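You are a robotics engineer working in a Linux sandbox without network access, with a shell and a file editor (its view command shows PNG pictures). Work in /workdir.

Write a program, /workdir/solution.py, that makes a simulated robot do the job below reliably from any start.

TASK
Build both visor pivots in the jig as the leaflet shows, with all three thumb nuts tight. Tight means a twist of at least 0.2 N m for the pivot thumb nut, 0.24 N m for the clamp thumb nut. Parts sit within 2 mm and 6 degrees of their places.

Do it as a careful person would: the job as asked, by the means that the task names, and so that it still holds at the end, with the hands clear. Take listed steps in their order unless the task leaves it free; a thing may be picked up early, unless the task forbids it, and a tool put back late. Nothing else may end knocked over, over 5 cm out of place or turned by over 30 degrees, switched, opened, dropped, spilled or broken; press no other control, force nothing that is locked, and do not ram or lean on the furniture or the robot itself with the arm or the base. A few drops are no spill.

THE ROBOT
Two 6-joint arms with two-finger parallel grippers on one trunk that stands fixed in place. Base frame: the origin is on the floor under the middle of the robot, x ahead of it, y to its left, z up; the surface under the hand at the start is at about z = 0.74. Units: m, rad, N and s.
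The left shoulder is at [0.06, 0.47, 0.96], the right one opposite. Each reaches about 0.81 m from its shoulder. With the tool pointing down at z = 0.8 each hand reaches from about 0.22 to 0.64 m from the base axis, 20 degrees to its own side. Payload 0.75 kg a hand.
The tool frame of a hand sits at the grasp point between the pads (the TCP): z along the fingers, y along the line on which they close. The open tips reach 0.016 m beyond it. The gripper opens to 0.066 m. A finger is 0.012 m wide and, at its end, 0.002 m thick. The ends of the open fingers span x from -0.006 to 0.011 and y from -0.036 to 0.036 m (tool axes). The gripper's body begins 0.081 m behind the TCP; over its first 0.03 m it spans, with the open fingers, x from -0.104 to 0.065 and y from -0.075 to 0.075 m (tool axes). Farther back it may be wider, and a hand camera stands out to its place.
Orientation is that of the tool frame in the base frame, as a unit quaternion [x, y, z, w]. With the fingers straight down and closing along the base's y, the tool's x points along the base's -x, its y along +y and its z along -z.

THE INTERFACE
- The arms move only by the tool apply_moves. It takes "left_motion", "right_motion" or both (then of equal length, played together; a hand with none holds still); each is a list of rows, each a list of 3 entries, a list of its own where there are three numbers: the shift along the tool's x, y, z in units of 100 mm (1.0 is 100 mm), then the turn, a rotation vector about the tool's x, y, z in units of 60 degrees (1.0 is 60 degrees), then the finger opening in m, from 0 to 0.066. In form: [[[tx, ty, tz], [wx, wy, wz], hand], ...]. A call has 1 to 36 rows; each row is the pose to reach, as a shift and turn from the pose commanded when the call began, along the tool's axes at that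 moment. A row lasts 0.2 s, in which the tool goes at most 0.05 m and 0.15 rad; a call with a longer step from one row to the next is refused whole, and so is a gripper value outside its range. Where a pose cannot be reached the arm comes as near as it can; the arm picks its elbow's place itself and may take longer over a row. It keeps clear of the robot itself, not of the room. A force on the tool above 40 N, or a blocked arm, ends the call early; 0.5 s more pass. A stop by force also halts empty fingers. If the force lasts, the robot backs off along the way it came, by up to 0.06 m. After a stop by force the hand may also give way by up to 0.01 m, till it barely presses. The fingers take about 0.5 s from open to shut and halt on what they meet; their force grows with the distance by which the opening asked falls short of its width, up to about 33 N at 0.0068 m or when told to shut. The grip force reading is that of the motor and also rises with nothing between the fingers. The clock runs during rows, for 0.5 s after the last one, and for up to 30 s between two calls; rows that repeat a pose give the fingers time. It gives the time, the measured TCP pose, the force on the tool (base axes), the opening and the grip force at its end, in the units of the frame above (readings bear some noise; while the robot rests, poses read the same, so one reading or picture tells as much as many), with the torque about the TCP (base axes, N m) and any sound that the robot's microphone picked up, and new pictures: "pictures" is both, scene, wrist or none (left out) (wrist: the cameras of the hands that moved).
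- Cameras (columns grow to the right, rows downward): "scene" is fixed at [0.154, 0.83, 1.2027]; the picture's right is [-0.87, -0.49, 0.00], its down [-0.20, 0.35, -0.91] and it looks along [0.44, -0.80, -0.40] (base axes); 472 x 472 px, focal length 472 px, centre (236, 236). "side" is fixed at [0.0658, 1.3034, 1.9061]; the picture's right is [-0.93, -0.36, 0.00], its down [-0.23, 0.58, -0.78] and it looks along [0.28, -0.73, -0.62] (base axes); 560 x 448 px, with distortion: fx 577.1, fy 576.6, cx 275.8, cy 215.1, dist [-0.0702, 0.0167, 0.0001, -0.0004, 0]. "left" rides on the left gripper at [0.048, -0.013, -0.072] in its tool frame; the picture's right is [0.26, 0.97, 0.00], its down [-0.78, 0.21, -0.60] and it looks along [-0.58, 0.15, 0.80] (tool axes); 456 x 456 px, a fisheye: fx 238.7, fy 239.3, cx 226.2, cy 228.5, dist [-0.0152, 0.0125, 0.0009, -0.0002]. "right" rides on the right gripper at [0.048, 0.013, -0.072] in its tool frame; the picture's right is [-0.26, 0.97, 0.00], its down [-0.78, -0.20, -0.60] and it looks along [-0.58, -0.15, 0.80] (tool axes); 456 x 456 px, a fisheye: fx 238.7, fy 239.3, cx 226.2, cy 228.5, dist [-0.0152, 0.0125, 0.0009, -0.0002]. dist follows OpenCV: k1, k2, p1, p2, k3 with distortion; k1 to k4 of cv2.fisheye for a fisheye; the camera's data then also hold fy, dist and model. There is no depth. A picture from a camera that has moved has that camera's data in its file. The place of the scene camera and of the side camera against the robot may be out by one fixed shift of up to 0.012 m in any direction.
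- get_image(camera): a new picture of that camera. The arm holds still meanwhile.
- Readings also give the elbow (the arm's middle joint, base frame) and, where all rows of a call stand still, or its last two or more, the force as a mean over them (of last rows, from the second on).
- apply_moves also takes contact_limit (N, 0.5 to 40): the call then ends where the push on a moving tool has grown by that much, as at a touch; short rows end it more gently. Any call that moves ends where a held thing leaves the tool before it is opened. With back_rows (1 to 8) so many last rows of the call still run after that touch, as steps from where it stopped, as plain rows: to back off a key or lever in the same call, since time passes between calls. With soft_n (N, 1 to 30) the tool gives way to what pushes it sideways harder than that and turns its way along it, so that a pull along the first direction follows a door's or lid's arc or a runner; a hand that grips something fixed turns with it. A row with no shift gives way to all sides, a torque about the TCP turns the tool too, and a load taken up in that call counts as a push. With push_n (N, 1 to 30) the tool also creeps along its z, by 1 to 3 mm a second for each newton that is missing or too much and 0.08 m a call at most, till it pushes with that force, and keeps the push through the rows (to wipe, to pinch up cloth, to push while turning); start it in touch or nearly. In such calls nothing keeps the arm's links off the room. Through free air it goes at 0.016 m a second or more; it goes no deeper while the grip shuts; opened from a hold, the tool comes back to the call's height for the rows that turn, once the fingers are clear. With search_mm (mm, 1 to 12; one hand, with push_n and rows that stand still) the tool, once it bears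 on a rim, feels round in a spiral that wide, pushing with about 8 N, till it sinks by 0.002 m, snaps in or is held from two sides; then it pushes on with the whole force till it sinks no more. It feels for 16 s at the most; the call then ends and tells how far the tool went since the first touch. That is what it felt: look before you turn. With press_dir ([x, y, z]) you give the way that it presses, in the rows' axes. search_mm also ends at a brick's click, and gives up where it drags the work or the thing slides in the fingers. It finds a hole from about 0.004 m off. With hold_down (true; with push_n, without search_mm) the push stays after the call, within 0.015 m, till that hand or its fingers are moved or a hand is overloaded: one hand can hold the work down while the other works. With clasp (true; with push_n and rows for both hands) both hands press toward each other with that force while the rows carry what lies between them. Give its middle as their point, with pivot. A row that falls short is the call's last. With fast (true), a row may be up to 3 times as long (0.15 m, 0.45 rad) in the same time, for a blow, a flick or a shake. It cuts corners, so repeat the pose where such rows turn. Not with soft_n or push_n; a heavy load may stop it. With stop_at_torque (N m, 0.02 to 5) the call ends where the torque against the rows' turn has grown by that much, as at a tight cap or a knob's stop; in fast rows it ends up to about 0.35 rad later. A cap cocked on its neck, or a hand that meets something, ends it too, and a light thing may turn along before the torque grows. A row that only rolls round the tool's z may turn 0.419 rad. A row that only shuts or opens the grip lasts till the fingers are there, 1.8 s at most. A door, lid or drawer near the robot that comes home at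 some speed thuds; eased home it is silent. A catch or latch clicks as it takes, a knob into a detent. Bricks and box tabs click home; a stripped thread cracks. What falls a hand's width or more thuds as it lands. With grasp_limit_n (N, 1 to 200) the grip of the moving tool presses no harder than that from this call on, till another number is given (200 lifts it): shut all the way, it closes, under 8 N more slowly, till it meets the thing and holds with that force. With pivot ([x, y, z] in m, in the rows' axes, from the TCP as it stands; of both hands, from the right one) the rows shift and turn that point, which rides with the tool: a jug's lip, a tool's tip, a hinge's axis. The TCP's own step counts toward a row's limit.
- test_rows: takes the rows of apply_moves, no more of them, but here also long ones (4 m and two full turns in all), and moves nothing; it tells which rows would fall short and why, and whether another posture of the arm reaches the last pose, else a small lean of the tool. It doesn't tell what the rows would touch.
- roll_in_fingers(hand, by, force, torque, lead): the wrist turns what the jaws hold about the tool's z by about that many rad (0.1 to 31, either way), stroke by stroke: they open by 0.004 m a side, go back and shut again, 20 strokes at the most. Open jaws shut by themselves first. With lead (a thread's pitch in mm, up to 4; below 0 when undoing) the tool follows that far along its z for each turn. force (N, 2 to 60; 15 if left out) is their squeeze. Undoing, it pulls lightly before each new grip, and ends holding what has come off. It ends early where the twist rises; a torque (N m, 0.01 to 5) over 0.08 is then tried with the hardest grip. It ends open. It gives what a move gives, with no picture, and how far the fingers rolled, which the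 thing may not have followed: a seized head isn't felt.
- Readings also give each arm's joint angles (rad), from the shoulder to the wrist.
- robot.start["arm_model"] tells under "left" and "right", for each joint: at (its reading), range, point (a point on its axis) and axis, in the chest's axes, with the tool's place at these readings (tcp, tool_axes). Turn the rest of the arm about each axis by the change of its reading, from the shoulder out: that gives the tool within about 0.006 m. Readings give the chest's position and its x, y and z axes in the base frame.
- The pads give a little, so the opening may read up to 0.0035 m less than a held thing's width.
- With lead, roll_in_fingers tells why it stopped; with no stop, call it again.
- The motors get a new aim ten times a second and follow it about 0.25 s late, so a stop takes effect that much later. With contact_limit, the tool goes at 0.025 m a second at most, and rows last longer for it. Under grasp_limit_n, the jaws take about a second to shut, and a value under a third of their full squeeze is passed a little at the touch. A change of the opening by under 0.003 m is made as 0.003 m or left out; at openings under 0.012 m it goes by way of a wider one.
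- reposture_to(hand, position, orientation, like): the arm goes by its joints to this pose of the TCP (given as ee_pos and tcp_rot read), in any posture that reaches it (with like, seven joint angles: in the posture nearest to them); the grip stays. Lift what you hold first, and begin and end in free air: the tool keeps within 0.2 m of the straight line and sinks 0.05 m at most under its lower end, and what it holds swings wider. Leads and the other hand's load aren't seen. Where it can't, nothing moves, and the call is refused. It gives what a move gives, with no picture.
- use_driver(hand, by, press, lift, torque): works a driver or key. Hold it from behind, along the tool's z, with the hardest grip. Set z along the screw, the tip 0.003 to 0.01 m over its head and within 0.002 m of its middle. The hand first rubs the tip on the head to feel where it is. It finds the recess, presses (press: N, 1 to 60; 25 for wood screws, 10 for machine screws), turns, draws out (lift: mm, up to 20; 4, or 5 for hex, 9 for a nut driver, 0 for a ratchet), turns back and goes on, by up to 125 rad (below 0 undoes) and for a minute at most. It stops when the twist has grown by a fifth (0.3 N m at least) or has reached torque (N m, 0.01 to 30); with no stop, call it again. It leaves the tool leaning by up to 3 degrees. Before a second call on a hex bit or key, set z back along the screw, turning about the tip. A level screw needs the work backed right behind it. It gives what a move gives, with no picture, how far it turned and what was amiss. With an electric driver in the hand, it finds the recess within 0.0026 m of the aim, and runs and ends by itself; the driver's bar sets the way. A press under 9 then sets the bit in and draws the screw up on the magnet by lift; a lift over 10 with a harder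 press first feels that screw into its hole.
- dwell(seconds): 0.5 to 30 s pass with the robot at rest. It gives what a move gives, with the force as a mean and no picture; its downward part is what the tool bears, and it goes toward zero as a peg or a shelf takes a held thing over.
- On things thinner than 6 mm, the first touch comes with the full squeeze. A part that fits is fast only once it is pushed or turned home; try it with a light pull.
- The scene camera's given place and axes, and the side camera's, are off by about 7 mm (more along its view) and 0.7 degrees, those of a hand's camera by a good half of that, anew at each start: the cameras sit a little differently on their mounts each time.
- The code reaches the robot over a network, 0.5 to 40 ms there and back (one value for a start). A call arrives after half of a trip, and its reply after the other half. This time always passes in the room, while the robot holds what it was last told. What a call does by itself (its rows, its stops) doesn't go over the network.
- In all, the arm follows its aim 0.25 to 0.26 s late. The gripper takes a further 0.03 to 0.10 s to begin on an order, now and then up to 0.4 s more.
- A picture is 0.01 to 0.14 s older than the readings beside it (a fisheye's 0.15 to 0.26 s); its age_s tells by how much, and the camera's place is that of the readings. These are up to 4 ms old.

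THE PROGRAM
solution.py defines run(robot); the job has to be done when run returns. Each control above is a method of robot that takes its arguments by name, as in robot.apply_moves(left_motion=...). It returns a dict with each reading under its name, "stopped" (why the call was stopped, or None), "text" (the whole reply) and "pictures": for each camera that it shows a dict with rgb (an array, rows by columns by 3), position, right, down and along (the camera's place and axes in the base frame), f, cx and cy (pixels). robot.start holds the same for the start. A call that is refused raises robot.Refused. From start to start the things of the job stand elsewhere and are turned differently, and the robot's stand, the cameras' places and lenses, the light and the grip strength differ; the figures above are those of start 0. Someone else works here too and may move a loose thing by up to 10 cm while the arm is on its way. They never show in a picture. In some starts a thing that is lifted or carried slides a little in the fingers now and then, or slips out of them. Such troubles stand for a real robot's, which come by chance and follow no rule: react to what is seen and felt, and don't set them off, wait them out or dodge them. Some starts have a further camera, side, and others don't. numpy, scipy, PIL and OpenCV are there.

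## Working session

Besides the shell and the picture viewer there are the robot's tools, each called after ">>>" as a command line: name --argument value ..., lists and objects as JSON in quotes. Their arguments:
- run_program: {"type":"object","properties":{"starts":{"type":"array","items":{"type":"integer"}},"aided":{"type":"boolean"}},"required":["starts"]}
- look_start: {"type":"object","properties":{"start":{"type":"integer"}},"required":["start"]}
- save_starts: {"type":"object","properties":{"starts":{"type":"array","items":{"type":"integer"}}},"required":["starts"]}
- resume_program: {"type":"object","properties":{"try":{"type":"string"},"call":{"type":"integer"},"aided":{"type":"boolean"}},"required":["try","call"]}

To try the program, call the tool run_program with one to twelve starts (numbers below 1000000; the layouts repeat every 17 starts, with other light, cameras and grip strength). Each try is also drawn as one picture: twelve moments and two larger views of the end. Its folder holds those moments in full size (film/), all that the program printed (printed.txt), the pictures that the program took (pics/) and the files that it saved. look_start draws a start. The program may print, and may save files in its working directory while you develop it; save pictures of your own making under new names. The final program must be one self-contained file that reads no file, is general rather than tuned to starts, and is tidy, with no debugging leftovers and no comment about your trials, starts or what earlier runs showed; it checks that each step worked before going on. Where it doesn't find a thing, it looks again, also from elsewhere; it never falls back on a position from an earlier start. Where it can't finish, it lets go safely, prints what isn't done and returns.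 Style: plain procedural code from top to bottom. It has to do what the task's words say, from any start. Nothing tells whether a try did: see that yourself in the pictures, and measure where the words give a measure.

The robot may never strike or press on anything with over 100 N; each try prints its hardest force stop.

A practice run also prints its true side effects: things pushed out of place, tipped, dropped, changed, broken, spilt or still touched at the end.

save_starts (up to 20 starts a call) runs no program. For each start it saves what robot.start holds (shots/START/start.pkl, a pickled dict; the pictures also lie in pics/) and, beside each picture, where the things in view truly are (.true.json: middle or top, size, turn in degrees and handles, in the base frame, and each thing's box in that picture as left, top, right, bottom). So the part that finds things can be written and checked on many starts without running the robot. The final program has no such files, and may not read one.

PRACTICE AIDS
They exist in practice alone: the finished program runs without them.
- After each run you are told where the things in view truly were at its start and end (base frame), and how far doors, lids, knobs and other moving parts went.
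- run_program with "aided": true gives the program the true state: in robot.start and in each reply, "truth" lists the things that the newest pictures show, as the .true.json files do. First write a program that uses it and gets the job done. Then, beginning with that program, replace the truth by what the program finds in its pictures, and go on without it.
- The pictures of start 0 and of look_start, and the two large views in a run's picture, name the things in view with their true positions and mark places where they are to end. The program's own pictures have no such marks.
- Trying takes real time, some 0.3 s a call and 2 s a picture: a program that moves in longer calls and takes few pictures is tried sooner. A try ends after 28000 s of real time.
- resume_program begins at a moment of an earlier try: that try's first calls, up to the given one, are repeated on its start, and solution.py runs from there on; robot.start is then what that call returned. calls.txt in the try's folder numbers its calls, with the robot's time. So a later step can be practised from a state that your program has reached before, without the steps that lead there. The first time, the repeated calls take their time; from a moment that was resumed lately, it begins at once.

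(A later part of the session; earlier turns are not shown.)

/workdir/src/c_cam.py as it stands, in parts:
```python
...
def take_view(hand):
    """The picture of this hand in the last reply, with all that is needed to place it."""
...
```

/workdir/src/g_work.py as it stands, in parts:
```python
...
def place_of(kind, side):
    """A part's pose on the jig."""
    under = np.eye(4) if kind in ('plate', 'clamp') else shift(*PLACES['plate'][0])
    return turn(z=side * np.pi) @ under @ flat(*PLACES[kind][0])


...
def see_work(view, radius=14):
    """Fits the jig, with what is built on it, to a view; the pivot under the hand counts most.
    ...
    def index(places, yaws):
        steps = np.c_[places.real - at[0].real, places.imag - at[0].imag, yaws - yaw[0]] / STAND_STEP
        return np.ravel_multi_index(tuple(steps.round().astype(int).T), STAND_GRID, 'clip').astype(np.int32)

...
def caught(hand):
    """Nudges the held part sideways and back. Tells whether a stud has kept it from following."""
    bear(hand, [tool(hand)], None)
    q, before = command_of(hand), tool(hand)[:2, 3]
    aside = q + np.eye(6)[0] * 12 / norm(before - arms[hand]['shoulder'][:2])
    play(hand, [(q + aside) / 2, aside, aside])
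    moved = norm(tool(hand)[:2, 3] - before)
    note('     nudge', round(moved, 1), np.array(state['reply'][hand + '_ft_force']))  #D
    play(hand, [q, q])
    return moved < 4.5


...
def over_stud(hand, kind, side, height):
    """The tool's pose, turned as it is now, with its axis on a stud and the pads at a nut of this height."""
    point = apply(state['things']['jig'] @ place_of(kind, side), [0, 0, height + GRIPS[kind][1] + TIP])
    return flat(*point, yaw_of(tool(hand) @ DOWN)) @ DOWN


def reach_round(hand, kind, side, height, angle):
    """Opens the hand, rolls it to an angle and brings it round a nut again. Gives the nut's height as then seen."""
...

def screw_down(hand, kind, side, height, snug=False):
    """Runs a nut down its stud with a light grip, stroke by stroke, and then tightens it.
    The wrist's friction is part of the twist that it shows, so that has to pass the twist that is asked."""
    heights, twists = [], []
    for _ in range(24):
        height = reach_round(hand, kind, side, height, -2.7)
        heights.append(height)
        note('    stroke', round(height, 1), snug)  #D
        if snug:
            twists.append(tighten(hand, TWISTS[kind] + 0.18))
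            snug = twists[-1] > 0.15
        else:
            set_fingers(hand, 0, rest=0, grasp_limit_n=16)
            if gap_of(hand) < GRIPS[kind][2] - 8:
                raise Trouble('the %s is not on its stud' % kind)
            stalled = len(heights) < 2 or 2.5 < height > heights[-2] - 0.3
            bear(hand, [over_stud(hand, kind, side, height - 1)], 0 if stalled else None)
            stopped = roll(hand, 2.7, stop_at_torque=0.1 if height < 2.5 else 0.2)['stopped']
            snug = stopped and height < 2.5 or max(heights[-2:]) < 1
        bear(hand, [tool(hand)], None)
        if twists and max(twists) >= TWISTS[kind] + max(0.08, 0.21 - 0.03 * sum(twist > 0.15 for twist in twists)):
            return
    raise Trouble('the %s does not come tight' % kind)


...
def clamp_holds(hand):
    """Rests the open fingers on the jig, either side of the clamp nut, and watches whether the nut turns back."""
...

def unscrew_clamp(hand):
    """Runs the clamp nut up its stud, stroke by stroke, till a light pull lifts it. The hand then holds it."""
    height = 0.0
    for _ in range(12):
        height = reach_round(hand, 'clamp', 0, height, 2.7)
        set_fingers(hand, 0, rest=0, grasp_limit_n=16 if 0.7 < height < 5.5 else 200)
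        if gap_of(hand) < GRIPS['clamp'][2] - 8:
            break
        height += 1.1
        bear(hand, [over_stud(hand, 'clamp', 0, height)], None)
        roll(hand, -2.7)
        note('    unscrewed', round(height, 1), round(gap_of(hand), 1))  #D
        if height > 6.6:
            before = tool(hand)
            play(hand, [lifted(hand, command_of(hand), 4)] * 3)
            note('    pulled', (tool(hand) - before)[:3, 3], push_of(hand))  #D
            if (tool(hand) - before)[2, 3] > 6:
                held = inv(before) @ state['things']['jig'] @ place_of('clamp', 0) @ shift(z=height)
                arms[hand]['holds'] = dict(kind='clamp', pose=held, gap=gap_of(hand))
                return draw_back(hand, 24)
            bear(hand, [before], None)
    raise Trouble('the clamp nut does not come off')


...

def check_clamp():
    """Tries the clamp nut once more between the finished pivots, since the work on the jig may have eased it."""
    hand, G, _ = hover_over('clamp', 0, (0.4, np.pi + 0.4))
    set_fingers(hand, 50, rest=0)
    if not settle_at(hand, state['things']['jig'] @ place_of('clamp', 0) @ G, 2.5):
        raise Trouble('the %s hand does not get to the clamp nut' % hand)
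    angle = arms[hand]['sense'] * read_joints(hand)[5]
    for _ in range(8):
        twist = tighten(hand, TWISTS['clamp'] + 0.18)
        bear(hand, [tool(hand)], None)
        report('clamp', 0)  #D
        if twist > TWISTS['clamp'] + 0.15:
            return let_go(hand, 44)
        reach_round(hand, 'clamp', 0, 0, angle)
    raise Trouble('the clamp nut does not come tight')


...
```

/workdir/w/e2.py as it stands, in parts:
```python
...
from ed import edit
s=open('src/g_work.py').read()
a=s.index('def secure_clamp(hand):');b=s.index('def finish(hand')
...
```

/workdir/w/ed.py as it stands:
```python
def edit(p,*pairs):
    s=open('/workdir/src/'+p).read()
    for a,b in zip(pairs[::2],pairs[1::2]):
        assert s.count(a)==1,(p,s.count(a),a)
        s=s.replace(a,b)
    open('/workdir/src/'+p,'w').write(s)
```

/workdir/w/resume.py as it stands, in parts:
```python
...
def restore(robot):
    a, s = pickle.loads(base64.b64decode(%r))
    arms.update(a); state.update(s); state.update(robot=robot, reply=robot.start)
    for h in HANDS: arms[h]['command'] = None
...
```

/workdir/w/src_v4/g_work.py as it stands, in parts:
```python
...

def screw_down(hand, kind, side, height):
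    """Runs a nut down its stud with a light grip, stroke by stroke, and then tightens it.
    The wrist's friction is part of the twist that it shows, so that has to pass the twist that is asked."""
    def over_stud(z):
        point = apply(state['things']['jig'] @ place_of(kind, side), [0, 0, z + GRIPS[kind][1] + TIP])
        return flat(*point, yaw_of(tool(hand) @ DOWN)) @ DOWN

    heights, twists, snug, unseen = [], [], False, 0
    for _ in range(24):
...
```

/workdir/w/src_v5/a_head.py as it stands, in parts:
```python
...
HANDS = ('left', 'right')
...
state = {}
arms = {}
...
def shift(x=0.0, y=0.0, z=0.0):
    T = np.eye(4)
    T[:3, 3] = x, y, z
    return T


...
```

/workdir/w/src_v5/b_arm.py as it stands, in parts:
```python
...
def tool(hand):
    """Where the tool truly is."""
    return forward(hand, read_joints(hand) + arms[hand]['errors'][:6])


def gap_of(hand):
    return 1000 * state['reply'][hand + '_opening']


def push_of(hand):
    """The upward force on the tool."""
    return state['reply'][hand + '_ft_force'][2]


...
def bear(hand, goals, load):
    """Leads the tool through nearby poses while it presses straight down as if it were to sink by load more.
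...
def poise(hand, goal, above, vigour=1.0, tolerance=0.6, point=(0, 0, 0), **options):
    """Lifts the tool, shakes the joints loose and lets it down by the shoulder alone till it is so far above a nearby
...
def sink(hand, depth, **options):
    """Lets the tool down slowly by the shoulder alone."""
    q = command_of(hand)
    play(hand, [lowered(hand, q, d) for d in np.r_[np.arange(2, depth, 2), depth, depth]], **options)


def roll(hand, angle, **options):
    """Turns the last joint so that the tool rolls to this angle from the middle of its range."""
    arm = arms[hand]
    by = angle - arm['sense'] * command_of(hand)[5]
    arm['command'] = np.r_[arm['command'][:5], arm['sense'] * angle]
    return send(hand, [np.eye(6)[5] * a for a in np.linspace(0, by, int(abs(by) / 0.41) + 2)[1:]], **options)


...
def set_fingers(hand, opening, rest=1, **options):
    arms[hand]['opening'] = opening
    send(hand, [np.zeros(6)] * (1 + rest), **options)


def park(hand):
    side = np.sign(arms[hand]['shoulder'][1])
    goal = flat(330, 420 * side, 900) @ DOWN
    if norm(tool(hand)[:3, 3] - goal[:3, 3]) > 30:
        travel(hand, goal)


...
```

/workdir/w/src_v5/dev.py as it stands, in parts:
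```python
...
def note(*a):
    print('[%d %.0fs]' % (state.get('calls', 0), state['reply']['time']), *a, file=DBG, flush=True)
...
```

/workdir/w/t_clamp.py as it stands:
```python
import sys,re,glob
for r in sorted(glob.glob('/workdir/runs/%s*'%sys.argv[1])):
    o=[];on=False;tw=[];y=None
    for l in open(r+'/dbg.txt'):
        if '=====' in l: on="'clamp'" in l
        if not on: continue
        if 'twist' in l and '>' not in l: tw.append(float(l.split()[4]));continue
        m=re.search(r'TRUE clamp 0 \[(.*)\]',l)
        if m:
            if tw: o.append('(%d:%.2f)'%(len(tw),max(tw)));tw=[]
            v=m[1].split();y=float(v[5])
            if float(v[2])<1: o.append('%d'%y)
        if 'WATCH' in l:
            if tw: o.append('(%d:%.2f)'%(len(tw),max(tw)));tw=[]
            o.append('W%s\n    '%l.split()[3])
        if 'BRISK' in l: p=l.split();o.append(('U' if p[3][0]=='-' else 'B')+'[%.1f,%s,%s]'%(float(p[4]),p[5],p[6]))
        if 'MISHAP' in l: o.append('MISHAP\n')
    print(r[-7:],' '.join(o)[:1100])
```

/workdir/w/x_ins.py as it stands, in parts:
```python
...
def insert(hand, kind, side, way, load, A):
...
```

```bash
cd /workdir; python w/dbg.py 029_start63 0 999 'poise|sunk|found|next|again|arrive' | cut -c1-170 | grep -v "twist" | head -150
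```

```text
110 placed clamp [0 -0.1 -0.5 6.7 0.6 0] 0.53 {w .6} {w .58}
110 TRUE clamp 0 [0 0 0 0 0 -122] 0
113 unscrewed 1.1 30.2
117 placed clamp [0.1 -0.1 0.7 0.1 3.4 -0] 0.49 {w .55}
117 TRUE clamp 0 [0 0 1 0 0 -175] 0
120 unscrewed 1.8 30.6
124 placed clamp [0 0 1.9 6.9 -3.5 0] 0.55 {w .55}
124 TRUE clamp 0 [0 0 2 0 0 127] 0
127 unscrewed 3.0 30.6
131 placed clamp [0 -0.1 3.3 4.4 4.5 0] 0.53 {w[-0.2 0.1 -0.2 | 0 3 2] .53}
131 TRUE clamp 0 [0 0 3 0 0 66] 0
134 unscrewed 4.4 30.6
138 placed clamp [0 -0.2 4 4.8 0.8 -0] 0.55 {w .56}
138 TRUE clamp 0 [0 0 4 0 0 6] 0
141 unscrewed 5.1 30.6
145 placed clamp [0 -0.1 4.9 2.7 4.8 -0] 0.58 {w .55}
145 TRUE clamp 0 [0 0 5 0 0 -54] 0
148 unscrewed 6.0 30.6
152 placed clamp [0.1 0 5.9 -1.1 6.6 0] 0.59 {w .56}
152 TRUE clamp 0 [0 0 6 0 0 -112] 0
155 unscrewed 7.0 30.8
156 572s pulled [-0.3 -0.2 0.5] -16.9
161 placed clamp [0.1 -0.1 6.5 5.6 -1.4 0] 0.59 {w .57}
161 TRUE clamp 0 [0 0 7 0 0 -167] 0
164 unscrewed 7.6 31.0
165 588s pulled [0.3 0 2.1] -8.7
170 placed clamp [0.1 0 7.2 -3.6 2 0] 0.56 {w .57}
170 TRUE clamp 0 [0 0 7 0 0 141] 0
173 unscrewed 8.3 30.8
174 604s pulled [5.2 3.3 12.2] -4.9
178 hover [1.3 -0.1 26 7.6 -0.3 371] {i[1.1 -1.2 0.3 | 3 -0 0] .43} {w .73}
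182 p15.5 aim[0 0] miss[0.8 1.2 -4.1] tilt[2 -23] Fz6.3 {i[-0.1 0.1 0.2 | -2 -14 -0] .47} {w .69}
184 nudge 3.7 [3.9 0.1 1.2]
186 home [1.8 -0.1 4.6 3.4 -23.8 375] F [-0.3 0.4 5.2]
191 placed clamp [-0.3 0 7.6 4.6 -12.8 -0] 0.69 {w .59}
191 TRUE clamp 0 [0 0 7 0 0 93] 0
191 stroke 7.6 False
199 placed clamp [-0.3 0 6.6 1.7 -18.2 0] 0.67 {w .61}
199 TRUE clamp 0 [0 0 6 0 0 146] 0
199 stroke 6.6 False
207 placed clamp [-0.1 -0.1 5.4 1.4 -8.2 0] 0.64 {w .62}
207 TRUE clamp 0 [0 0 5 0 0 -154] 0
207 stroke 5.4 False
215 placed clamp [-0.4 0 4.6 6.2 -21.3 0] 0.72 {w .61}
215 TRUE clamp 0 [0 0 4 0 0 -94] 0
215 stroke 4.6 False
223 placed clamp [-0.2 0 3.2 -0.2 -9 -0] 0.63 {w .64}
223 TRUE clamp 0 [0 0 3 0 0 -35] 0
223 stroke 3.2 False
231 placed clamp [-0.3 0 2.2 -1.7 -14.3 0] 0.62 {w .61}
231 TRUE clamp 0 [0 0 2 0 0 26] 0
231 stroke 2.2 False
239 placed clamp [-0.3 0 1.4 -1.7 -10.9 0] 0.66 {w .63}
239 TRUE clamp 0 [0 0 1 0 0 86] 0
239 stroke 1.4 False
247 placed clamp [-0.2 0 0.3 -2.7 2.6 0] 0.62 {w .62}
247 TRUE clamp 0 [0 0 0 0 0 146] 0
247 stroke 0.3 False
250 > apply_moves ['stopped in row 6 (right hand): the torque grew by the amount asked; the commanded pose is now 
256 placed clamp [-0.4 0 0.2 1.9 -15.1 -0] 0.66 {w .62}
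256 TRUE clamp 0 [0 0 0 0 0 72] 0
256 stroke 0.2 True
281 WATCH 1.33 Fz 13.6 [-0.1 1.3 -0.8] {w .59}
281 TRUE clamp 0 [0 0 0 0 0 65] 0
286 placed clamp [0 -0.2 0.2 3.2 1.9 -0] 0.59 {w .56}
286 TRUE clamp 0 [0 0 0 0 0 65] 0
289 unscrewed 1.3 30.2
293 placed clamp [0 -0.1 0.8 -1.4 5.5 0] 0.58 {w .57}
293 TRUE clamp 0 [0 0 1 0 0 6] 0
296 unscrewed 1.9 30.6
300 placed clamp [0 -0.1 1.6 -0.9 3.3 -0] 0.57 {w .58}
300 TRUE clamp 0 [0 0 2 0 0 -54] 0
303 unscrewed 2.7 30.6
307 placed clamp [0 -0.1 2.7 -1.3 5.8 -0] 0.58 {w .58}
307 TRUE clamp 0 [0 0 3 0 0 -113] 0
310 unscrewed 3.8 30.4
314 placed clamp [0 -0.1 4 7.8 2.2 -0] 0.59 {w .56}
314 TRUE clamp 0 [0 0 4 0 0 -174] 0
317 unscrewed 5.1 30.6
321 placed clamp [0 0 4.7 3.5 4.1 -0] 0.58 {w .57}
321 TRUE clamp 0 [0 0 5 0 0 127] 0
324 unscrewed 5.8 30.6
328 placed clamp [0 0 5.8 1.2 -1.5 0] 0.53 {w .57}
328 TRUE clamp 0 [0 0 6 0 0 67] 0
331 unscrewed 6.9 30.4
332 883s pulled [-0.1 -0.1 0.5] -15.1
337 placed clamp [0 0.1 7 -3.5 6.3 -0] 0.61 {w .58}
337 TRUE clamp 0 [0 0 7 0 0 9] 0
340 unscrewed 8.1 31.0
341 898s pulled [0.3 0 2] -9.0
346 placed clamp [0 -0.1 7.5 8.8 3.3 0] 0.54 {w .58}
346 TRUE clamp 0 [0.9 1.1 7 0 0 -44] 0
349 unscrewed 8.6 31.0
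350 914s pulled [0.3 -0.3 0.7] -7.4
355 placed clamp [0.1 -0.1 7 2.4 4.8 -0] 0.57 {w .58}
355 TRUE clamp 0 [0 0 7 0 0 -98] 0
358 unscrewed 8.1 30.4
359 930s pulled [0.5 -0.2 3.2] -6.4
364 placed clamp [0.1 -0.1 6.9 -2.4 0.6 0] 0.58 {w .58}
364 TRUE clamp 0 [0 0 7 0 0 -148] 0
367 unscrewed 8.0 30.2
368 945s pulled [0.2 -0.5 0.6] -8.1
373 placed clamp [0.2 -0.2 8.1 1.9 5.6 0] 0.59 {w[-0.2 0.1 -0.3 | 2 4 2] .53}
373 TRUE clamp 0 [0.9 1.1 7 0 0 159] 0
376 unscrewed 9.2 31.0
377 961s pulled [0.4 -0.4 0.6] -8.7
Traceback (most recent call last):
  File "solution.py", line 2164, in run
    _run(robot)
    ~~~~^^^^^^^
  File "solution.py", line 2133, in run
    unscrew_clamp(hand)
    ~~~~~~~~~~~~~^^^^^^
  File "solution.py", line 1904, in unscrew_clamp
    raise Trouble('the clamp nut does not come off')
<run_path>.Trouble: the clamp nut does not come off
```

```bash
cd /workdir && python w/dbg.py 029_start63 140 200 'found|next|again|arrive|TRUE|placed' | cut -c1-170; python w/dbg.py 029_start63 255 282 'found|next|again|arrive|TRUE|placed' | cut -c1-170;  python w/dbg.py 029_start63 320 400 'found|next|again|arrive|TRUE|placed' | cut -c1-170 | head -40
```

```text
141 unscrewed 5.1 30.6
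144 poise [0.7 0.3] 1.2 [1.1 3.8 -1.3 0.9 2.4 1.2] Fz 3.0
148 unscrewed 6.0 30.6 {w .55}
151 poise [-0.3 0.7] 0.4 [2.6 3.7 0.3 1.9 1.5 4.7] Fz 2.9
155 unscrewed 7.0 30.8 {w .56}
156 572s pulled [-0.3 -0.2 0.5] -16.9
160 poise [0.1 -0.5] 0.7 [1.5 1.3 3.5 -0.3 -0.8 2.6] Fz 3.5
164 unscrewed 7.6 31.0 {w .57}
165 588s pulled [0.3 0 2.1] -8.7
169 poise [-0.3 0.3] -1.8 [1.9 6.7 2.1 2.5 0.4 -0.2] Fz 1.2
173 unscrewed 8.3 30.8 {w .57}
174 604s pulled [5.2 3.3 12.2] -4.9
178 hover [1.3 -0.1 26 7.6 -0.3 371] {i[1.1 -1.2 0.3 | 3 -0 0] .43} {w .73}
179 poise [0.1 -0.1] 2.9 [0.6 4.5 1.8 3.4 0.9 -1.5] Fz 3.0
180 sunk [0.5 0.9 -3.2] Fz 3.2
182 p15.5 aim[0 0] miss[0.8 1.2 -4.1] tilt[2 -23] Fz6.3 {i[-0.1 0.1 0.2 | -2 -14 -0] .47} {w .69}
184 nudge 3.7 [3.9 0.1 1.2]
186 home [1.8 -0.1 4.6 3.4 -23.8 375] F [-0.3 0.4 5.2]
190 poise [0.2 -0.3] 0.2 [1.3 2.9 4 0.1 -2.2 -1.4] Fz 2.5
191 stroke 7.6 False {w .59}
198 poise [-0.2 -0.5] -1.0 [1.3 5.6 3.2 0.1 1.2 0.2] Fz 2.9
199 stroke 6.6 False {w .61}
255 poise [-0.4 -0] -0.7 [1.6 3.7 7.4 -0.7 -4 0.1] Fz 1.9
256 stroke 0.2 True {w .62}
259 twist -2.64 0.28 0.3 30.6
260 twist -2.59 0.31 0.4 30.8
261 twist -2.54 0.28 0.33 30.8
262 twist -2.49 0.25 0.29 31.0
263 twist -2.44 0.3 0.36 31.0
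264 twist -2.39 0.32 0.26 31.0
265 twist -2.34 0.26 0.25 31.0
266 twist -2.29 0.23 0.24 30.8
267 twist -2.24 0.25 0.22 30.6
268 twist -2.19 0.2 0.16 30.2
269 twist -2.14 0.36 0.36 30.0
270 twist -2.09 0.39 0.38 30.0
271 twist -2.04 0.46 0.39 30.2
281 WATCH 1.33 Fz 13.6 [-0.1 1.3 -0.8] {w .59}
320 poise [0.1 0.2] 1.1 [0.8 2.2 1.2 2.3 1.5 0.6] Fz 2.1
324 unscrewed 5.8 30.6 {w .57}
327 poise [0.2 0.2] -0.3 [0.4 5.6 -1.1 3.1 3.5 -1.3] Fz 3.5
331 unscrewed 6.9 30.4 {w .57}
332 883s pulled [-0.1 -0.1 0.5] -15.1
336 poise [-0.5 0.1] -0.1 [1.7 3.4 2.8 1.7 0.8 -2] Fz 2.2
340 unscrewed 8.1 31.0 {w .58}
341 898s pulled [0.3 0 2] -9.0
345 poise [-0.6 -0] -0.9 [2.9 4.3 4 -1.1 0.4 0.3] Fz 2.8
349 unscrewed 8.6 31.0 {w .58}
350 914s pulled [0.3 -0.3 0.7] -7.4
354 poise [0.7 -0.1] -0.6 [0.8 5.7 1.5 0.3 0 -2.9] Fz 1.7
358 unscrewed 8.1 30.4 {w .58}
359 930s pulled [0.5 -0.2 3.2] -6.4
363 poise [-0.1 -0.1] -0.1 [0.1 4.1 3.3 4.2 -0.2 -2.9] Fz 2.4
367 unscrewed 8.0 30.2 {w .58}
368 945s pulled [0.2 -0.5 0.6] -8.1
372 poise [0.4 -0.5] -0.2 [0.3 3.3 5.3 0 -3.3 -3.8] Fz 2.6
376 unscrewed 9.2 31.0 {w[-0.2 0.1 -0.3 | 2 4 2] .53}
377 961s pulled [0.4 -0.4 0.6] -8.7
Traceback (most recent call last):
  File "solution.py", line 2164, in run
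    _run(robot)
    ~~~~^^^^^^^
  File "solution.py", line 2133, in run
    unscrew_clamp(hand)
    ~~~~~~~~~~~~~^^^^^^
  File "solution.py", line 1904, in unscrew_clamp
    raise Trouble('the clamp nut does not come off')
<run_path>.Trouble: the clamp nut does not come off
```

```bash
cd /workdir && cat > w/e3.py <<'E'
import sys;sys.path.insert(0,'w')
from ed import edit
s=open('src/g_work.py').read()
a=s.index('def unscrew_clamp(hand):');b=s.index('def check_clamp(')
edit('g_work.py',s[a:b],'''def unscrew_clamp(hand):
    """Runs the clamp nut up its stud till it lies loose on top of the thread. Gives its height then."""
    height = 0.0
    for stroke in range(8):
        height = min(7.5, reach_round(hand, 'clamp', 0, height, 2.7) + 1.1)
        set_fingers(hand, 0, rest=0, grasp_limit_n=16 if stroke else 200)
        bear(hand, [over_stud(hand, 'clamp', 0, height)], None)
        roll(hand, -2.7)
        note('    unscrewed', round(height, 1), round(gap_of(hand), 1))  #D
    return height


def secure_clamp(hand):
    """A clamp nut that feels tight may yet work loose. It is then undone and run on afresh."""
    for _ in range(5):
        if clamp_holds(hand):
            return
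        screw_down(hand, 'clamp', 0, unscrew_clamp(hand))


''','''    return moved < 4.5''','''    return moved < 6.5''',
'''def screw_down(hand, kind, side, height, snug=False):''','''def screw_down(hand, kind, side, height):''',
'''    heights, twists = [], []
''','''    heights, twists, snug = [], [], False
''')
E
python w/e3.py; cat > w/x_cyc.py <<'E'
def run(robot):
    restore(robot); state['surveys'] = 1
    state['loose']=[p for p in state['loose'] if p['kind']!='clamp']
    hand=min(HANDS,key=lambda h:tool(h)[2,3]); arms[hand]['opening']=50
    see_work(take_view(hand))
    for _ in range(2): caught(hand)
    for _ in range(2):
        screw_down(hand, 'clamp', 0, unscrew_clamp(hand))
        clamp_holds(hand)
    state['built'].append(('clamp',place_of('clamp',0)))
    park(hand)
    check_clamp()
    hand=min(HANDS,key=lambda h:tool(h)[2,3]); set_fingers(hand,0)
    for _ in range(2):
        poise(hand, over_stud(hand,'clamp',0,10.5)@shift(6),3); sink(hand,9); note('resting',push_of(hand)); caught(hand)
    for h in HANDS: park(h)
E
python w/resume.py 028_start63 w/x_cyc.py 104
```

```text
2176 lines
```

>>> resume_program --try "028_start63" --call 242 --aided true

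```text
start 63: the program ran to its end; ended at 1064 s after 338 calls; force stops 0; side effects: none; picture: runs/030_start63/film.png
truly, at the start (base frame, m): pivot jig middle [0.428, -0.132, 0.761], turned 175.0 degrees; back plate middle [0.349, 0.137, 0.766], turned 175.0 degrees; ratchet wheel middle [0.296, 0.205, 0.744], turned 10.0 degrees; pawl middle [0.547, 0.388, 0.744], turned 151.0 degrees; buffer middle [0.29, 0.252, 0.744], turned -89.0 degrees; release catch middle [0.46, 0.265, 0.756], turned 85.0 degrees; pivot cover middle [0.511, 0.298, 0.752], turned -91.0 degrees; back plate middle [0.318, -0.301, 0.766], turned 139.0 degrees; ratchet wheel middle [0.42, -0.289, 0.752], turned -92.0 degrees; pawl middle [0.313, -0.391, 0.752], turned 5.0 degrees; buffer middle [0.319, -0.216, 0.744], turned -165.0 degrees; release catch middle [0.415, -0.44, 0.756], turned -5.0 degrees; pivot cover middle [0.537, -0.319, 0.752], turned -94.0 degrees; pivot thumb nut middle [0.411, 0.316, 0.753], turned 37.0 degrees; pivot thumb nut middle [0.419, -0.378, 0.753], turned -46.0 degrees; clamp thumb nut middle [0.32, -0.464, 0.756], turned 38.0 degrees
truly, at the end (base frame, m): pivot jig middle [0.427, -0.133, 0.761], turned 175.0 degrees; back plate middle [0.366, -0.127, 0.778], turned 175.0 degrees; ratchet wheel middle [0.296, 0.205, 0.744], turned 10.0 degrees; pawl middle [0.547, 0.388, 0.744], turned 151.0 degrees; buffer middle [0.29, 0.252, 0.744], turned -89.0 degrees; release catch middle [0.459, 0.262, 0.756], turned 86.0 degrees; pivot cover middle [0.51, 0.296, 0.752], turned -90.0 degrees; back plate middle [0.489, -0.138, 0.778], turned -4.0 degrees; ratchet wheel middle [0.42, -0.289, 0.752], turned -92.0 degrees; pawl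 middle [0.313, -0.391, 0.752], turned 5.0 degrees; buffer middle [0.319, -0.216, 0.744], turned -165.0 degrees; release catch middle [0.415, -0.44, 0.756], turned -5.0 degrees; pivot cover middle [0.537, -0.319, 0.752], turned -94.0 degrees; pivot thumb nut middle [0.41, 0.313, 0.753], turned 37.0 degrees; pivot thumb nut middle [0.419, -0.378, 0.753], turned -46.0 degrees; clamp thumb nut middle [0.427, -0.133, 0.775], turned 119.0 degrees
```

```bash
cd /workdir; python w/dbg.py 030_start63 0 999 'poise|sunk|found|next|again|arrive|placed|unscrewed|stroke' | cut -c1-100 | sed 's/TRUE clamp 0/T/' | tr '\n' ';' | fold -w 220
```

```text
108 nudge 10.7 [5.5 4.3 -1.4] {w .6};111 nudge 10.4 [3.9 2.7 0.2];116 T [0 0 0 0 0 -122] 0 {w .56};123 T [0 0 1 0 0 -175] 0 {w .56};130 T [0 0 2 0 0 127] 0 {w .55};137 T [0 0 3 0 0 67] 0 {w .56};144 T [0 0 4 0 0 7] 0 {w[
-0.9 0.2 -1.2 | 1 12 -0] .52};151 T [0 0 5 0 0 -53] 0 {w[0 0 0.2 | -1 -2 0] .53};158 T [0 0 6 0 0 -113] 0 {w[0.9 -0.2 1.1 | 0 -10 0] .57};165 T [0 0 7 0 0 -172] 0 {w .55};172 T [-0.1 1 7 0 0 133] 0 {w .61};180 T [0 0 6 0
 0 -180] 0 {w .6};188 T [0 0 5 0 0 -124] 0 {w .61};196 T [0 0 4 0 0 -65] 0 {w .61};204 T [0 0 3 0 0 -9] 0 {w .61};212 T [0 0 2 0 0 51] 0 {w .61};220 T [0 0 1 0 0 105] 0 {w .6};228 T [0 0 0 0 0 151] 0 {w .59};231 > apply_
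moves ['stopped in row 3 (right hand): the torque grew by the amount asked; the commande;237 T [0 0 0 0 0 110] 0 {w .63};240 twist -2.65 0.15 0.15 31.0;241 twist -2.6 0.15 0.2 31.0;242 twist -2.55 0.17 0.24 31.0;243 twis
t -2.5 0.21 0.23 31.0;244 twist -2.45 0.19 0.24 31.0;245 twist -2.4 0.23 0.19 31.0;246 twist -2.35 0.17 0.18 31.0;247 twist -2.3 0.18 0.19 30.8;248 twist -2.25 0.18 0.16 30.6;249 twist -2.2 0.17 0.13 30.2;250 twist -2.15
 0.29 0.21 30.2;251 twist -2.1 0.31 0.33 30.0;252 twist -2.05 0.36 0.31 30.0;253 twist -2.0 0.32 0.33 30.2;254 twist -1.95 0.43 0.29 30.2;264 WATCH 2.00 Fz 15.2 [0.5 1.1 -0.9] {w .57};264 T [0 0 0 0 0 93] 0;269 T [0 0 0 
0 0 93] 0 {w[0 0.8 -0.1 | 9 -1 -4] .52};276 T [0 0 1 0 0 36] 0 {w[0 -0.4 0.1 | 0 -1 -0] .52};283 T [0 0 2 0 0 -24] 0 {w[-0.8 0.3 -0.9 | -4 13 4] .49};290 T [0 0 3 0 0 -84] 0 {w[-0.1 -0.1 -0.2 | 1 3 -0] .49};297 T [0 0 4 
0 0 -143] 0 {w[0.8 0.1 1 | 3 -16 -4] .52};304 T [0 0 5 0 0 156] 0 {w[-0.1 0 0 | -1 3 2] .53};311 T [0 0 6 0 0 98] 0 {w[0.2 -0.2 0.2 | -0 -2 -1] .53};318 T [0 0 7 0 0 41] 0 {w[-0.1 0.3 -0.5 | 0 1 1] .53};325 T [-0.9 -1.1 
7 0 0 -10] 0 {w .59};333 T [0 0 6 0 0 41] 0 {w .59};341 T [0 0 5 0 0 89] 0 {w .59};349 T [0 0 4 0 0 147] 0 {w .58};357 T [0 0 3 0 0 -154] 0 {w .57};365 T [0 0 2 0 0 -93] 0 {w .58};373 T [0 0 1 0 0 -34] 0 {w .57};381 T [0
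 0 0 0 0 26] 0 {w .6};384 > apply_moves ['stopped in row 4 (right hand): the torque grew by the amount asked; the commande;390 T [0 0 0 0 0 -39] 0 {w .6};393 twist -2.65 0.25 0.29 31.0;394 twist -2.6 0.28 0.25 31.0;395 t
wist -2.55 0.27 0.24 31.0;396 twist -2.5 0.24 0.23 30.8;397 twist -2.45 0.24 0.18 30.6;398 twist -2.4 0.25 0.23 30.2;399 twist -2.35 0.29 0.3 30.2;400 twist -2.3 0.32 0.29 30.2;401 twist -2.25 0.39 0.35 30.0;402 twist -2
.2 0.37 0.36 30.0;403 twist -2.15 0.45 0.43 30.2;413 WATCH 0.67 Fz 15.6 [1.1 1.6 -0.9] {w .62};413 T [-0.1 1 0 0 0 -51] 0;422 twist 0.45 0.41 0.41 30.2 {w .7};423 twist 0.5 0.34 0.34 30.2;424 twist 0.55 0.32 0.36 30.2;42
5 twist 0.6 0.45 0.45 30.4;426 T [0 0 0 0 0 -57] 0;432 resting 10.7;434 nudge 10.8 [-3.1 -3.6 -0.9];438 resting 12.1;440 nudge 10.8 [2.8 2.3 -0.1];
```

```bash
cd /workdir && export OMP_NUM_THREADS=1 OPENBLAS_NUM_THREADS=1; cat w/t_pawl.py; python w/t_pawl.py 028 2>&1 | cut -c1-330; cat w/t_phase.py | head -30
```

```text
import sys,re,glob,pickle,numpy as np
for r in sorted(glob.glob('/workdir/runs/%s_*'%sys.argv[1])):
    D=pickle.load(open(r+'/log.pkl','rb'));steps=[(int(m[1]),m[2]+m[3]) for m in re.finditer(r"\[(\d+) \d+s\] ===== \('(\w+)', (\d)",open(r+'/dbg.txt').read())]
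    last={};out={0:[],1:[]};y0=None
    for e in D['log']:
        L=e['truth'] or [];J=[t for t in L if t['name']=='pivot jig']
        if not J: continue
        J=J[0];a=np.radians(J['yaw']);R=np.array([[np.cos(a),np.sin(a)],[-np.sin(a),np.cos(a)]])
        for t in L:
            if t['name']=='pawl':
                p=R@(np.array(t['centre'][:2])-J['centre'][:2])*1e3
                if abs(abs(p[0])-88)<4 and abs(abs(p[1])-16)<12 and t['centre'][2]<0.773:
                    s=int(p[0]<0);y=(t['yaw']-J['yaw']-180*s+180)%360-180
                    st=[n for c,n in steps if c<e['call']][-1]
                    if last.get(s)!=y: out[s].append('%s/%s%d:%+d'%(st,e['tag'][:2],e['call'],y));last[s]=y
    print(r[-11:]);[print('   ',' '.join(o)) for o in out.values()]
028_start60
    pawl1/pl514:-2 pawl0/ov530:-1 pawl0/pl535:+1 buffer0/ov551:+3 buffer0/pl556:+5 buffer1/pl564:-1 buffer1/pl601:+0 catch1/ov636:+1 catch1/pl641:+2 catch0/ov674:+3 catch0/pl681:+5 wheel0/pl690:+6 wheel1/pl726:-1 cover0/ov865:+0 cover0/pl870:+1 nut0/pl908:+2 nut0/pl924:+3 nut0/pl932:+4
    pawl0/pl535:-1 catch1/ov636:+0 catch0/ov674:+1 wheel0/pl690:-3 cover0/ov865:-2 cover0/pl870:-3 nut0/ov902:-2 nut0/pl916:-3 nut0/pl932:-2 nut0/pl975:-1 nut0/pl994:-2
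028_start61
    pawl0/pl384:-2 nut0/su792:-1
    pawl1/pl348:-5 pawl0/ov379:-4
028_start62
    pawl1/pl407:-3 buffer1/pl584:-2 nut1/pl1032:-3 nut1/pl1064:-4
    pawl0/pl428:-2 catch1/ov601:-1 catch0/pl643:+3 wheel0/pl654:-4 wheel1/ov723:-3 wheel1/ov729:-1
028_start63
    pawl0/pl309:-3 buffer1/ov373:-2 buffer1/pl378:-1 catch1/pl400:+0 catch0/ov439:+1 wheel0/pl456:+4 wheel0/pl464:-4 wheel1/ov527:-3 cover1/ov554:-2 cover0/ov599:-1 cover0/ov607:+0 cover0/pl657:+3 cover0/pl666:-2 cover0/ov701:-1 nut0/pl745:+0 nut0/pl777:+1 nut0/pl793:+2 nut0/pl810:+3 nut1/pl892:+4 nut1/pl900:+3 nut1/pl908:+4 nut
    pawl1/pl288:-2 wheel1/ov527:-3 nut0/pl785:-2 nut1/pl868:-3 nut1/pl962:-4 nut1/pl998:-3 nut1/pl1013:-4
028_start64
    
    
028_start65
    pawl0/pl319:-3 buffer0/ov336:-2 nut0/pl728:-1
    pawl1/pl294:-2 buffer1/pl424:-1 nut1/pl938:-2
028_start66
    pawl0/pl384:-3 buffer1/ov488:+0 catch1/ov511:+1 catch1/pl516:+2 catch0/pl554:+3 wheel0/pl562:-3 wheel1/ov628:-2 wheel1/ov637:-1 cover1/ov681:+0 cover0/pl697:-2 cover0/ov734:-1 nut1/pl929:+0
    pawl1/pl361:-2 wheel1/ov637:-3 nut1/ov922:-2 nut1/pl945:-3
028_start68
    pawl1/pl325:-3
    
028_start70
    pawl1/pl333:-2 pawl0/pl386:-1 buffer1/pl459:+0 wheel1/pl601:-1 nut0/pl791:+0 nut1/ov893:+2 nut1/pl907:+3 nut1/pl964:+2
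    pawl0/pl386:-3 buffer0/pl423:-1 buffer1/ov454:+0 buffer1/pl459:+7 catch0/pl541:+0 wheel0/pl552:-1 wheel1/pl601:+1 cover1/ov681:+2 cover1/pl692:+3 cover0/pl703:-1 cover0/ov719:+0 cover0/pl728:+1 nut0/pl815:+2 nut0/pl840:+3 nut1/pl931:+4
028_start72
    pawl1/pl636:-2 pawl0/ov654:-1 pawl0/pl659:+1 buffer0/ov675:+4 buffer0/pl680:+7 buffer1/pl692:-2 catch0/ov780:-1 catch0/ov784:+1 catch0/pl789:+4 wheel0/ov814:+6 wheel1/pl829:-1 wheel1/pl856:-2 cover1/ov888:+1 cover0/ov934:+2 cover0/ov937:+3 cover0/ov941:+4 cover0/pl946:+5 nut0/pl974:+6 nut1/pl1214:+5 nut1/pl1236:+6
    pawl0/pl659:-2 nut0/pl998:+0 nut0/pl1054:+1
028_start73
    pawl1/pl682:-1 buffer0/ov724:+0 buffer0/pl729:+2 buffer1/pl739:-1 catch1/ov794:+0 catch0/ov828:+1 catch0/ov834:+3 wheel0/ov873:+5 wheel1/pl888:-2 wheel1/ov912:-1 cover1/ov952:+1 cover0/ov981:+2 cover0/ov985:+3 cover0/ov993:+6 nut1/pl1198:+5 nut1/pl1222:+6
    pawl0/pl706:-2 buffer1/pl739:-3 cover0/ov993:-2 nut0/pl1069:-1
028_start75
    pawl0/pl575:-1
    pawl1/pl467:-2 wheel1/ov765:-1 cover1/ov883:+0
import pickle,numpy as np,glob,re,sys
rows=[]
for r in sorted(sum((glob.glob('runs/%s*'%a) for a in sys.argv[1:]),[])):
    try: D=pickle.load(open(f'{r}/log.pkl','rb'))
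    except Exception: continue
    seq=[]
    for e in D['log']:
        L=e['truth'] or [];C=[t for t in L if t['name']=='clamp thumb nut'];J=[t for t in L if t['name']=='pivot jig']
        if C and J and np.linalg.norm(np.array(C[0]['centre'][:2])-J[0]['centre'][:2])<.005:
            seq.append((e['call'],e['tag'],round(C[0]['foot_top_z'][0]*1e3),(C[0]['yaw']-J[0]['yaw']+180)%360-180))
    txt=open(r+'/dbg.txt').read()
    tw=[int(m[1]) for m in re.finditer(r"\[(\d+) \d+s\] +twist",txt)]
    if not seq or not tw: continue
    w=lambda a:(a+180)%360-180
    on=[s for s in seq if s[1]=='over' and s[0]<tw[0]];st=[s for s in seq if s[1]=='placed' and s[0]<tw[0]];af=[s for s in seq if s[0]>tw[0]]
    if not on or not af: continue
    gap=[m[1] for m in re.finditer(r"in hand clamp .* gap (\S+)",txt)]
    e=st[0][3];tight=min(w(s[3]-e) for s in af[:3])
    v=[x for x in D['log'] if x['call']==on[-1][0]][0]
    rows.append((e%60,r[5:],'peck %+d z%d'%(w(on[-1][3]-e),on[-1][2]),'engage %d z%d'%(e,st[0][2]),'stop %+d'%w(st[-1][3]-e),'tight %+d'%tight,'end %+d'%w(af[-1][3]-e),'gap',gap[-1]))
for r in sorted(rows): print(*r)
```

```bash
cd /workdir && export OMP_NUM_THREADS=1 OPENBLAS_NUM_THREADS=1; python w/t_phase.py 018 028 2>&1 | cut -c1-200; python w/t_clamp.py 018 | cut -c1-150; for r in 019 020 021 022 023 024 025 026 027; do ls -d runs/$r*; done
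```

```text
0.0 028_start66 peck +0 z778 engage 0 z774 stop -13 tight -31 end -10 gap 30.1
2.0 018_start42 peck +1 z777 engage 62 z774 stop -23 tight -27 end -26 gap 30.2
4.0 018_start44 peck +0 z782 engage 4 z774 stop -9 tight -25 end -17 gap 30.4
14.0 018_start43 peck +1 z778 engage -106 z774 stop -27 tight -43 end -28 gap 29.9
15.0 018_start52 peck +0 z777 engage -45 z774 stop -21 tight -21 end -15 gap 30.1
15.0 028_start60 peck +0 z778 engage -105 z774 stop -8 tight -23 end -14 gap 30.3
21.0 028_start70 peck -1 z777 engage 81 z774 stop -6 tight -24 end -11 gap 30.7
23.0 028_start63 peck -1 z778 engage -97 z774 stop -14 tight -31 end -16 gap 30.8
29.0 028_start62 peck +0 z780 engage 89 z774 stop -16 tight -47 end -26 gap 30.1
33.0 018_start55 peck +0 z777 engage 33 z774 stop -3 tight -9 end -9 gap 30.1
33.0 028_start72 peck +0 z777 engage 33 z774 stop -2 tight -33 end -12 gap 30.4
36.0 028_start61 peck +2 z778 engage 36 z774 stop -6 tight -7 end -7 gap 30.7
40.0 028_start65 peck +0 z777 engage -20 z774 stop -12 tight -13 end -12 gap 30.4
41.0 028_start64 peck +0 z778 engage 101 z767 stop +64 tight -74 end -114 gap 30.8
43.0 018_start45 peck +1 z779 engage -137 z774 stop +0 tight -9 end -8 gap 30.8
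45.0 028_start68 peck +1 z779 engage -15 z774 stop -9 tight -26 end -26 gap 29.9
47.0 018_start51 peck +0 z780 engage -13 z774 stop -29 tight -46 end -28 gap 30.0
48.0 018_start41 peck +0 z780 engage 108 z774 stop -23 tight -24 end -25 gap 30.4
52.0 018_start48 peck +0 z778 engage -8 z774 stop -5 tight -19 end -9 gap 30.6
54.0 028_start75 peck +2 z776 engage -126 z774 stop -19 tight -25 end -25 gap 30.8
57.0 018_start57 peck -1 z778 engage 117 z774 stop -13 tight -32 end -16 gap 30.2
57.0 028_start73 peck -3 z777 engage -123 z774 stop -19 tight -36 end -19 gap 30.6
58.0 018_start50 peck +0 z779 engage 58 z774 stop -17 tight -29 end -10 gap 30.0
58.0 018_start54 peck +0 z777 engage -122 z774 stop -25 tight -25 end -25 gap 30.2
start41 144 85 (5:0.44) 84
start42 MISHAP
 -94 -141 (3:0.47) -145
start43 122 47 (7:0.48) 31
start44 40 -5 (12:0.46) -21
start45 91 43 (4:0.52) 34
start48 -1 -13 (6:0.49) -27
start50 -101 -139 (11:0.45) -151
start51 172 138 (13:0.47) 121
start52 -13 -66 (1:0.42) -66
start54 -104 -147 (1:0.44) -147
start55 -100 -150 (3:0.51) -156
start57 -56 -76 (15:0.43) -95
runs/019_start55
runs/020_start55
runs/021_start48
runs/022_start48
runs/023_start48
runs/024_start48
runs/025_start48
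runs/026_start48
runs/027_start48
```

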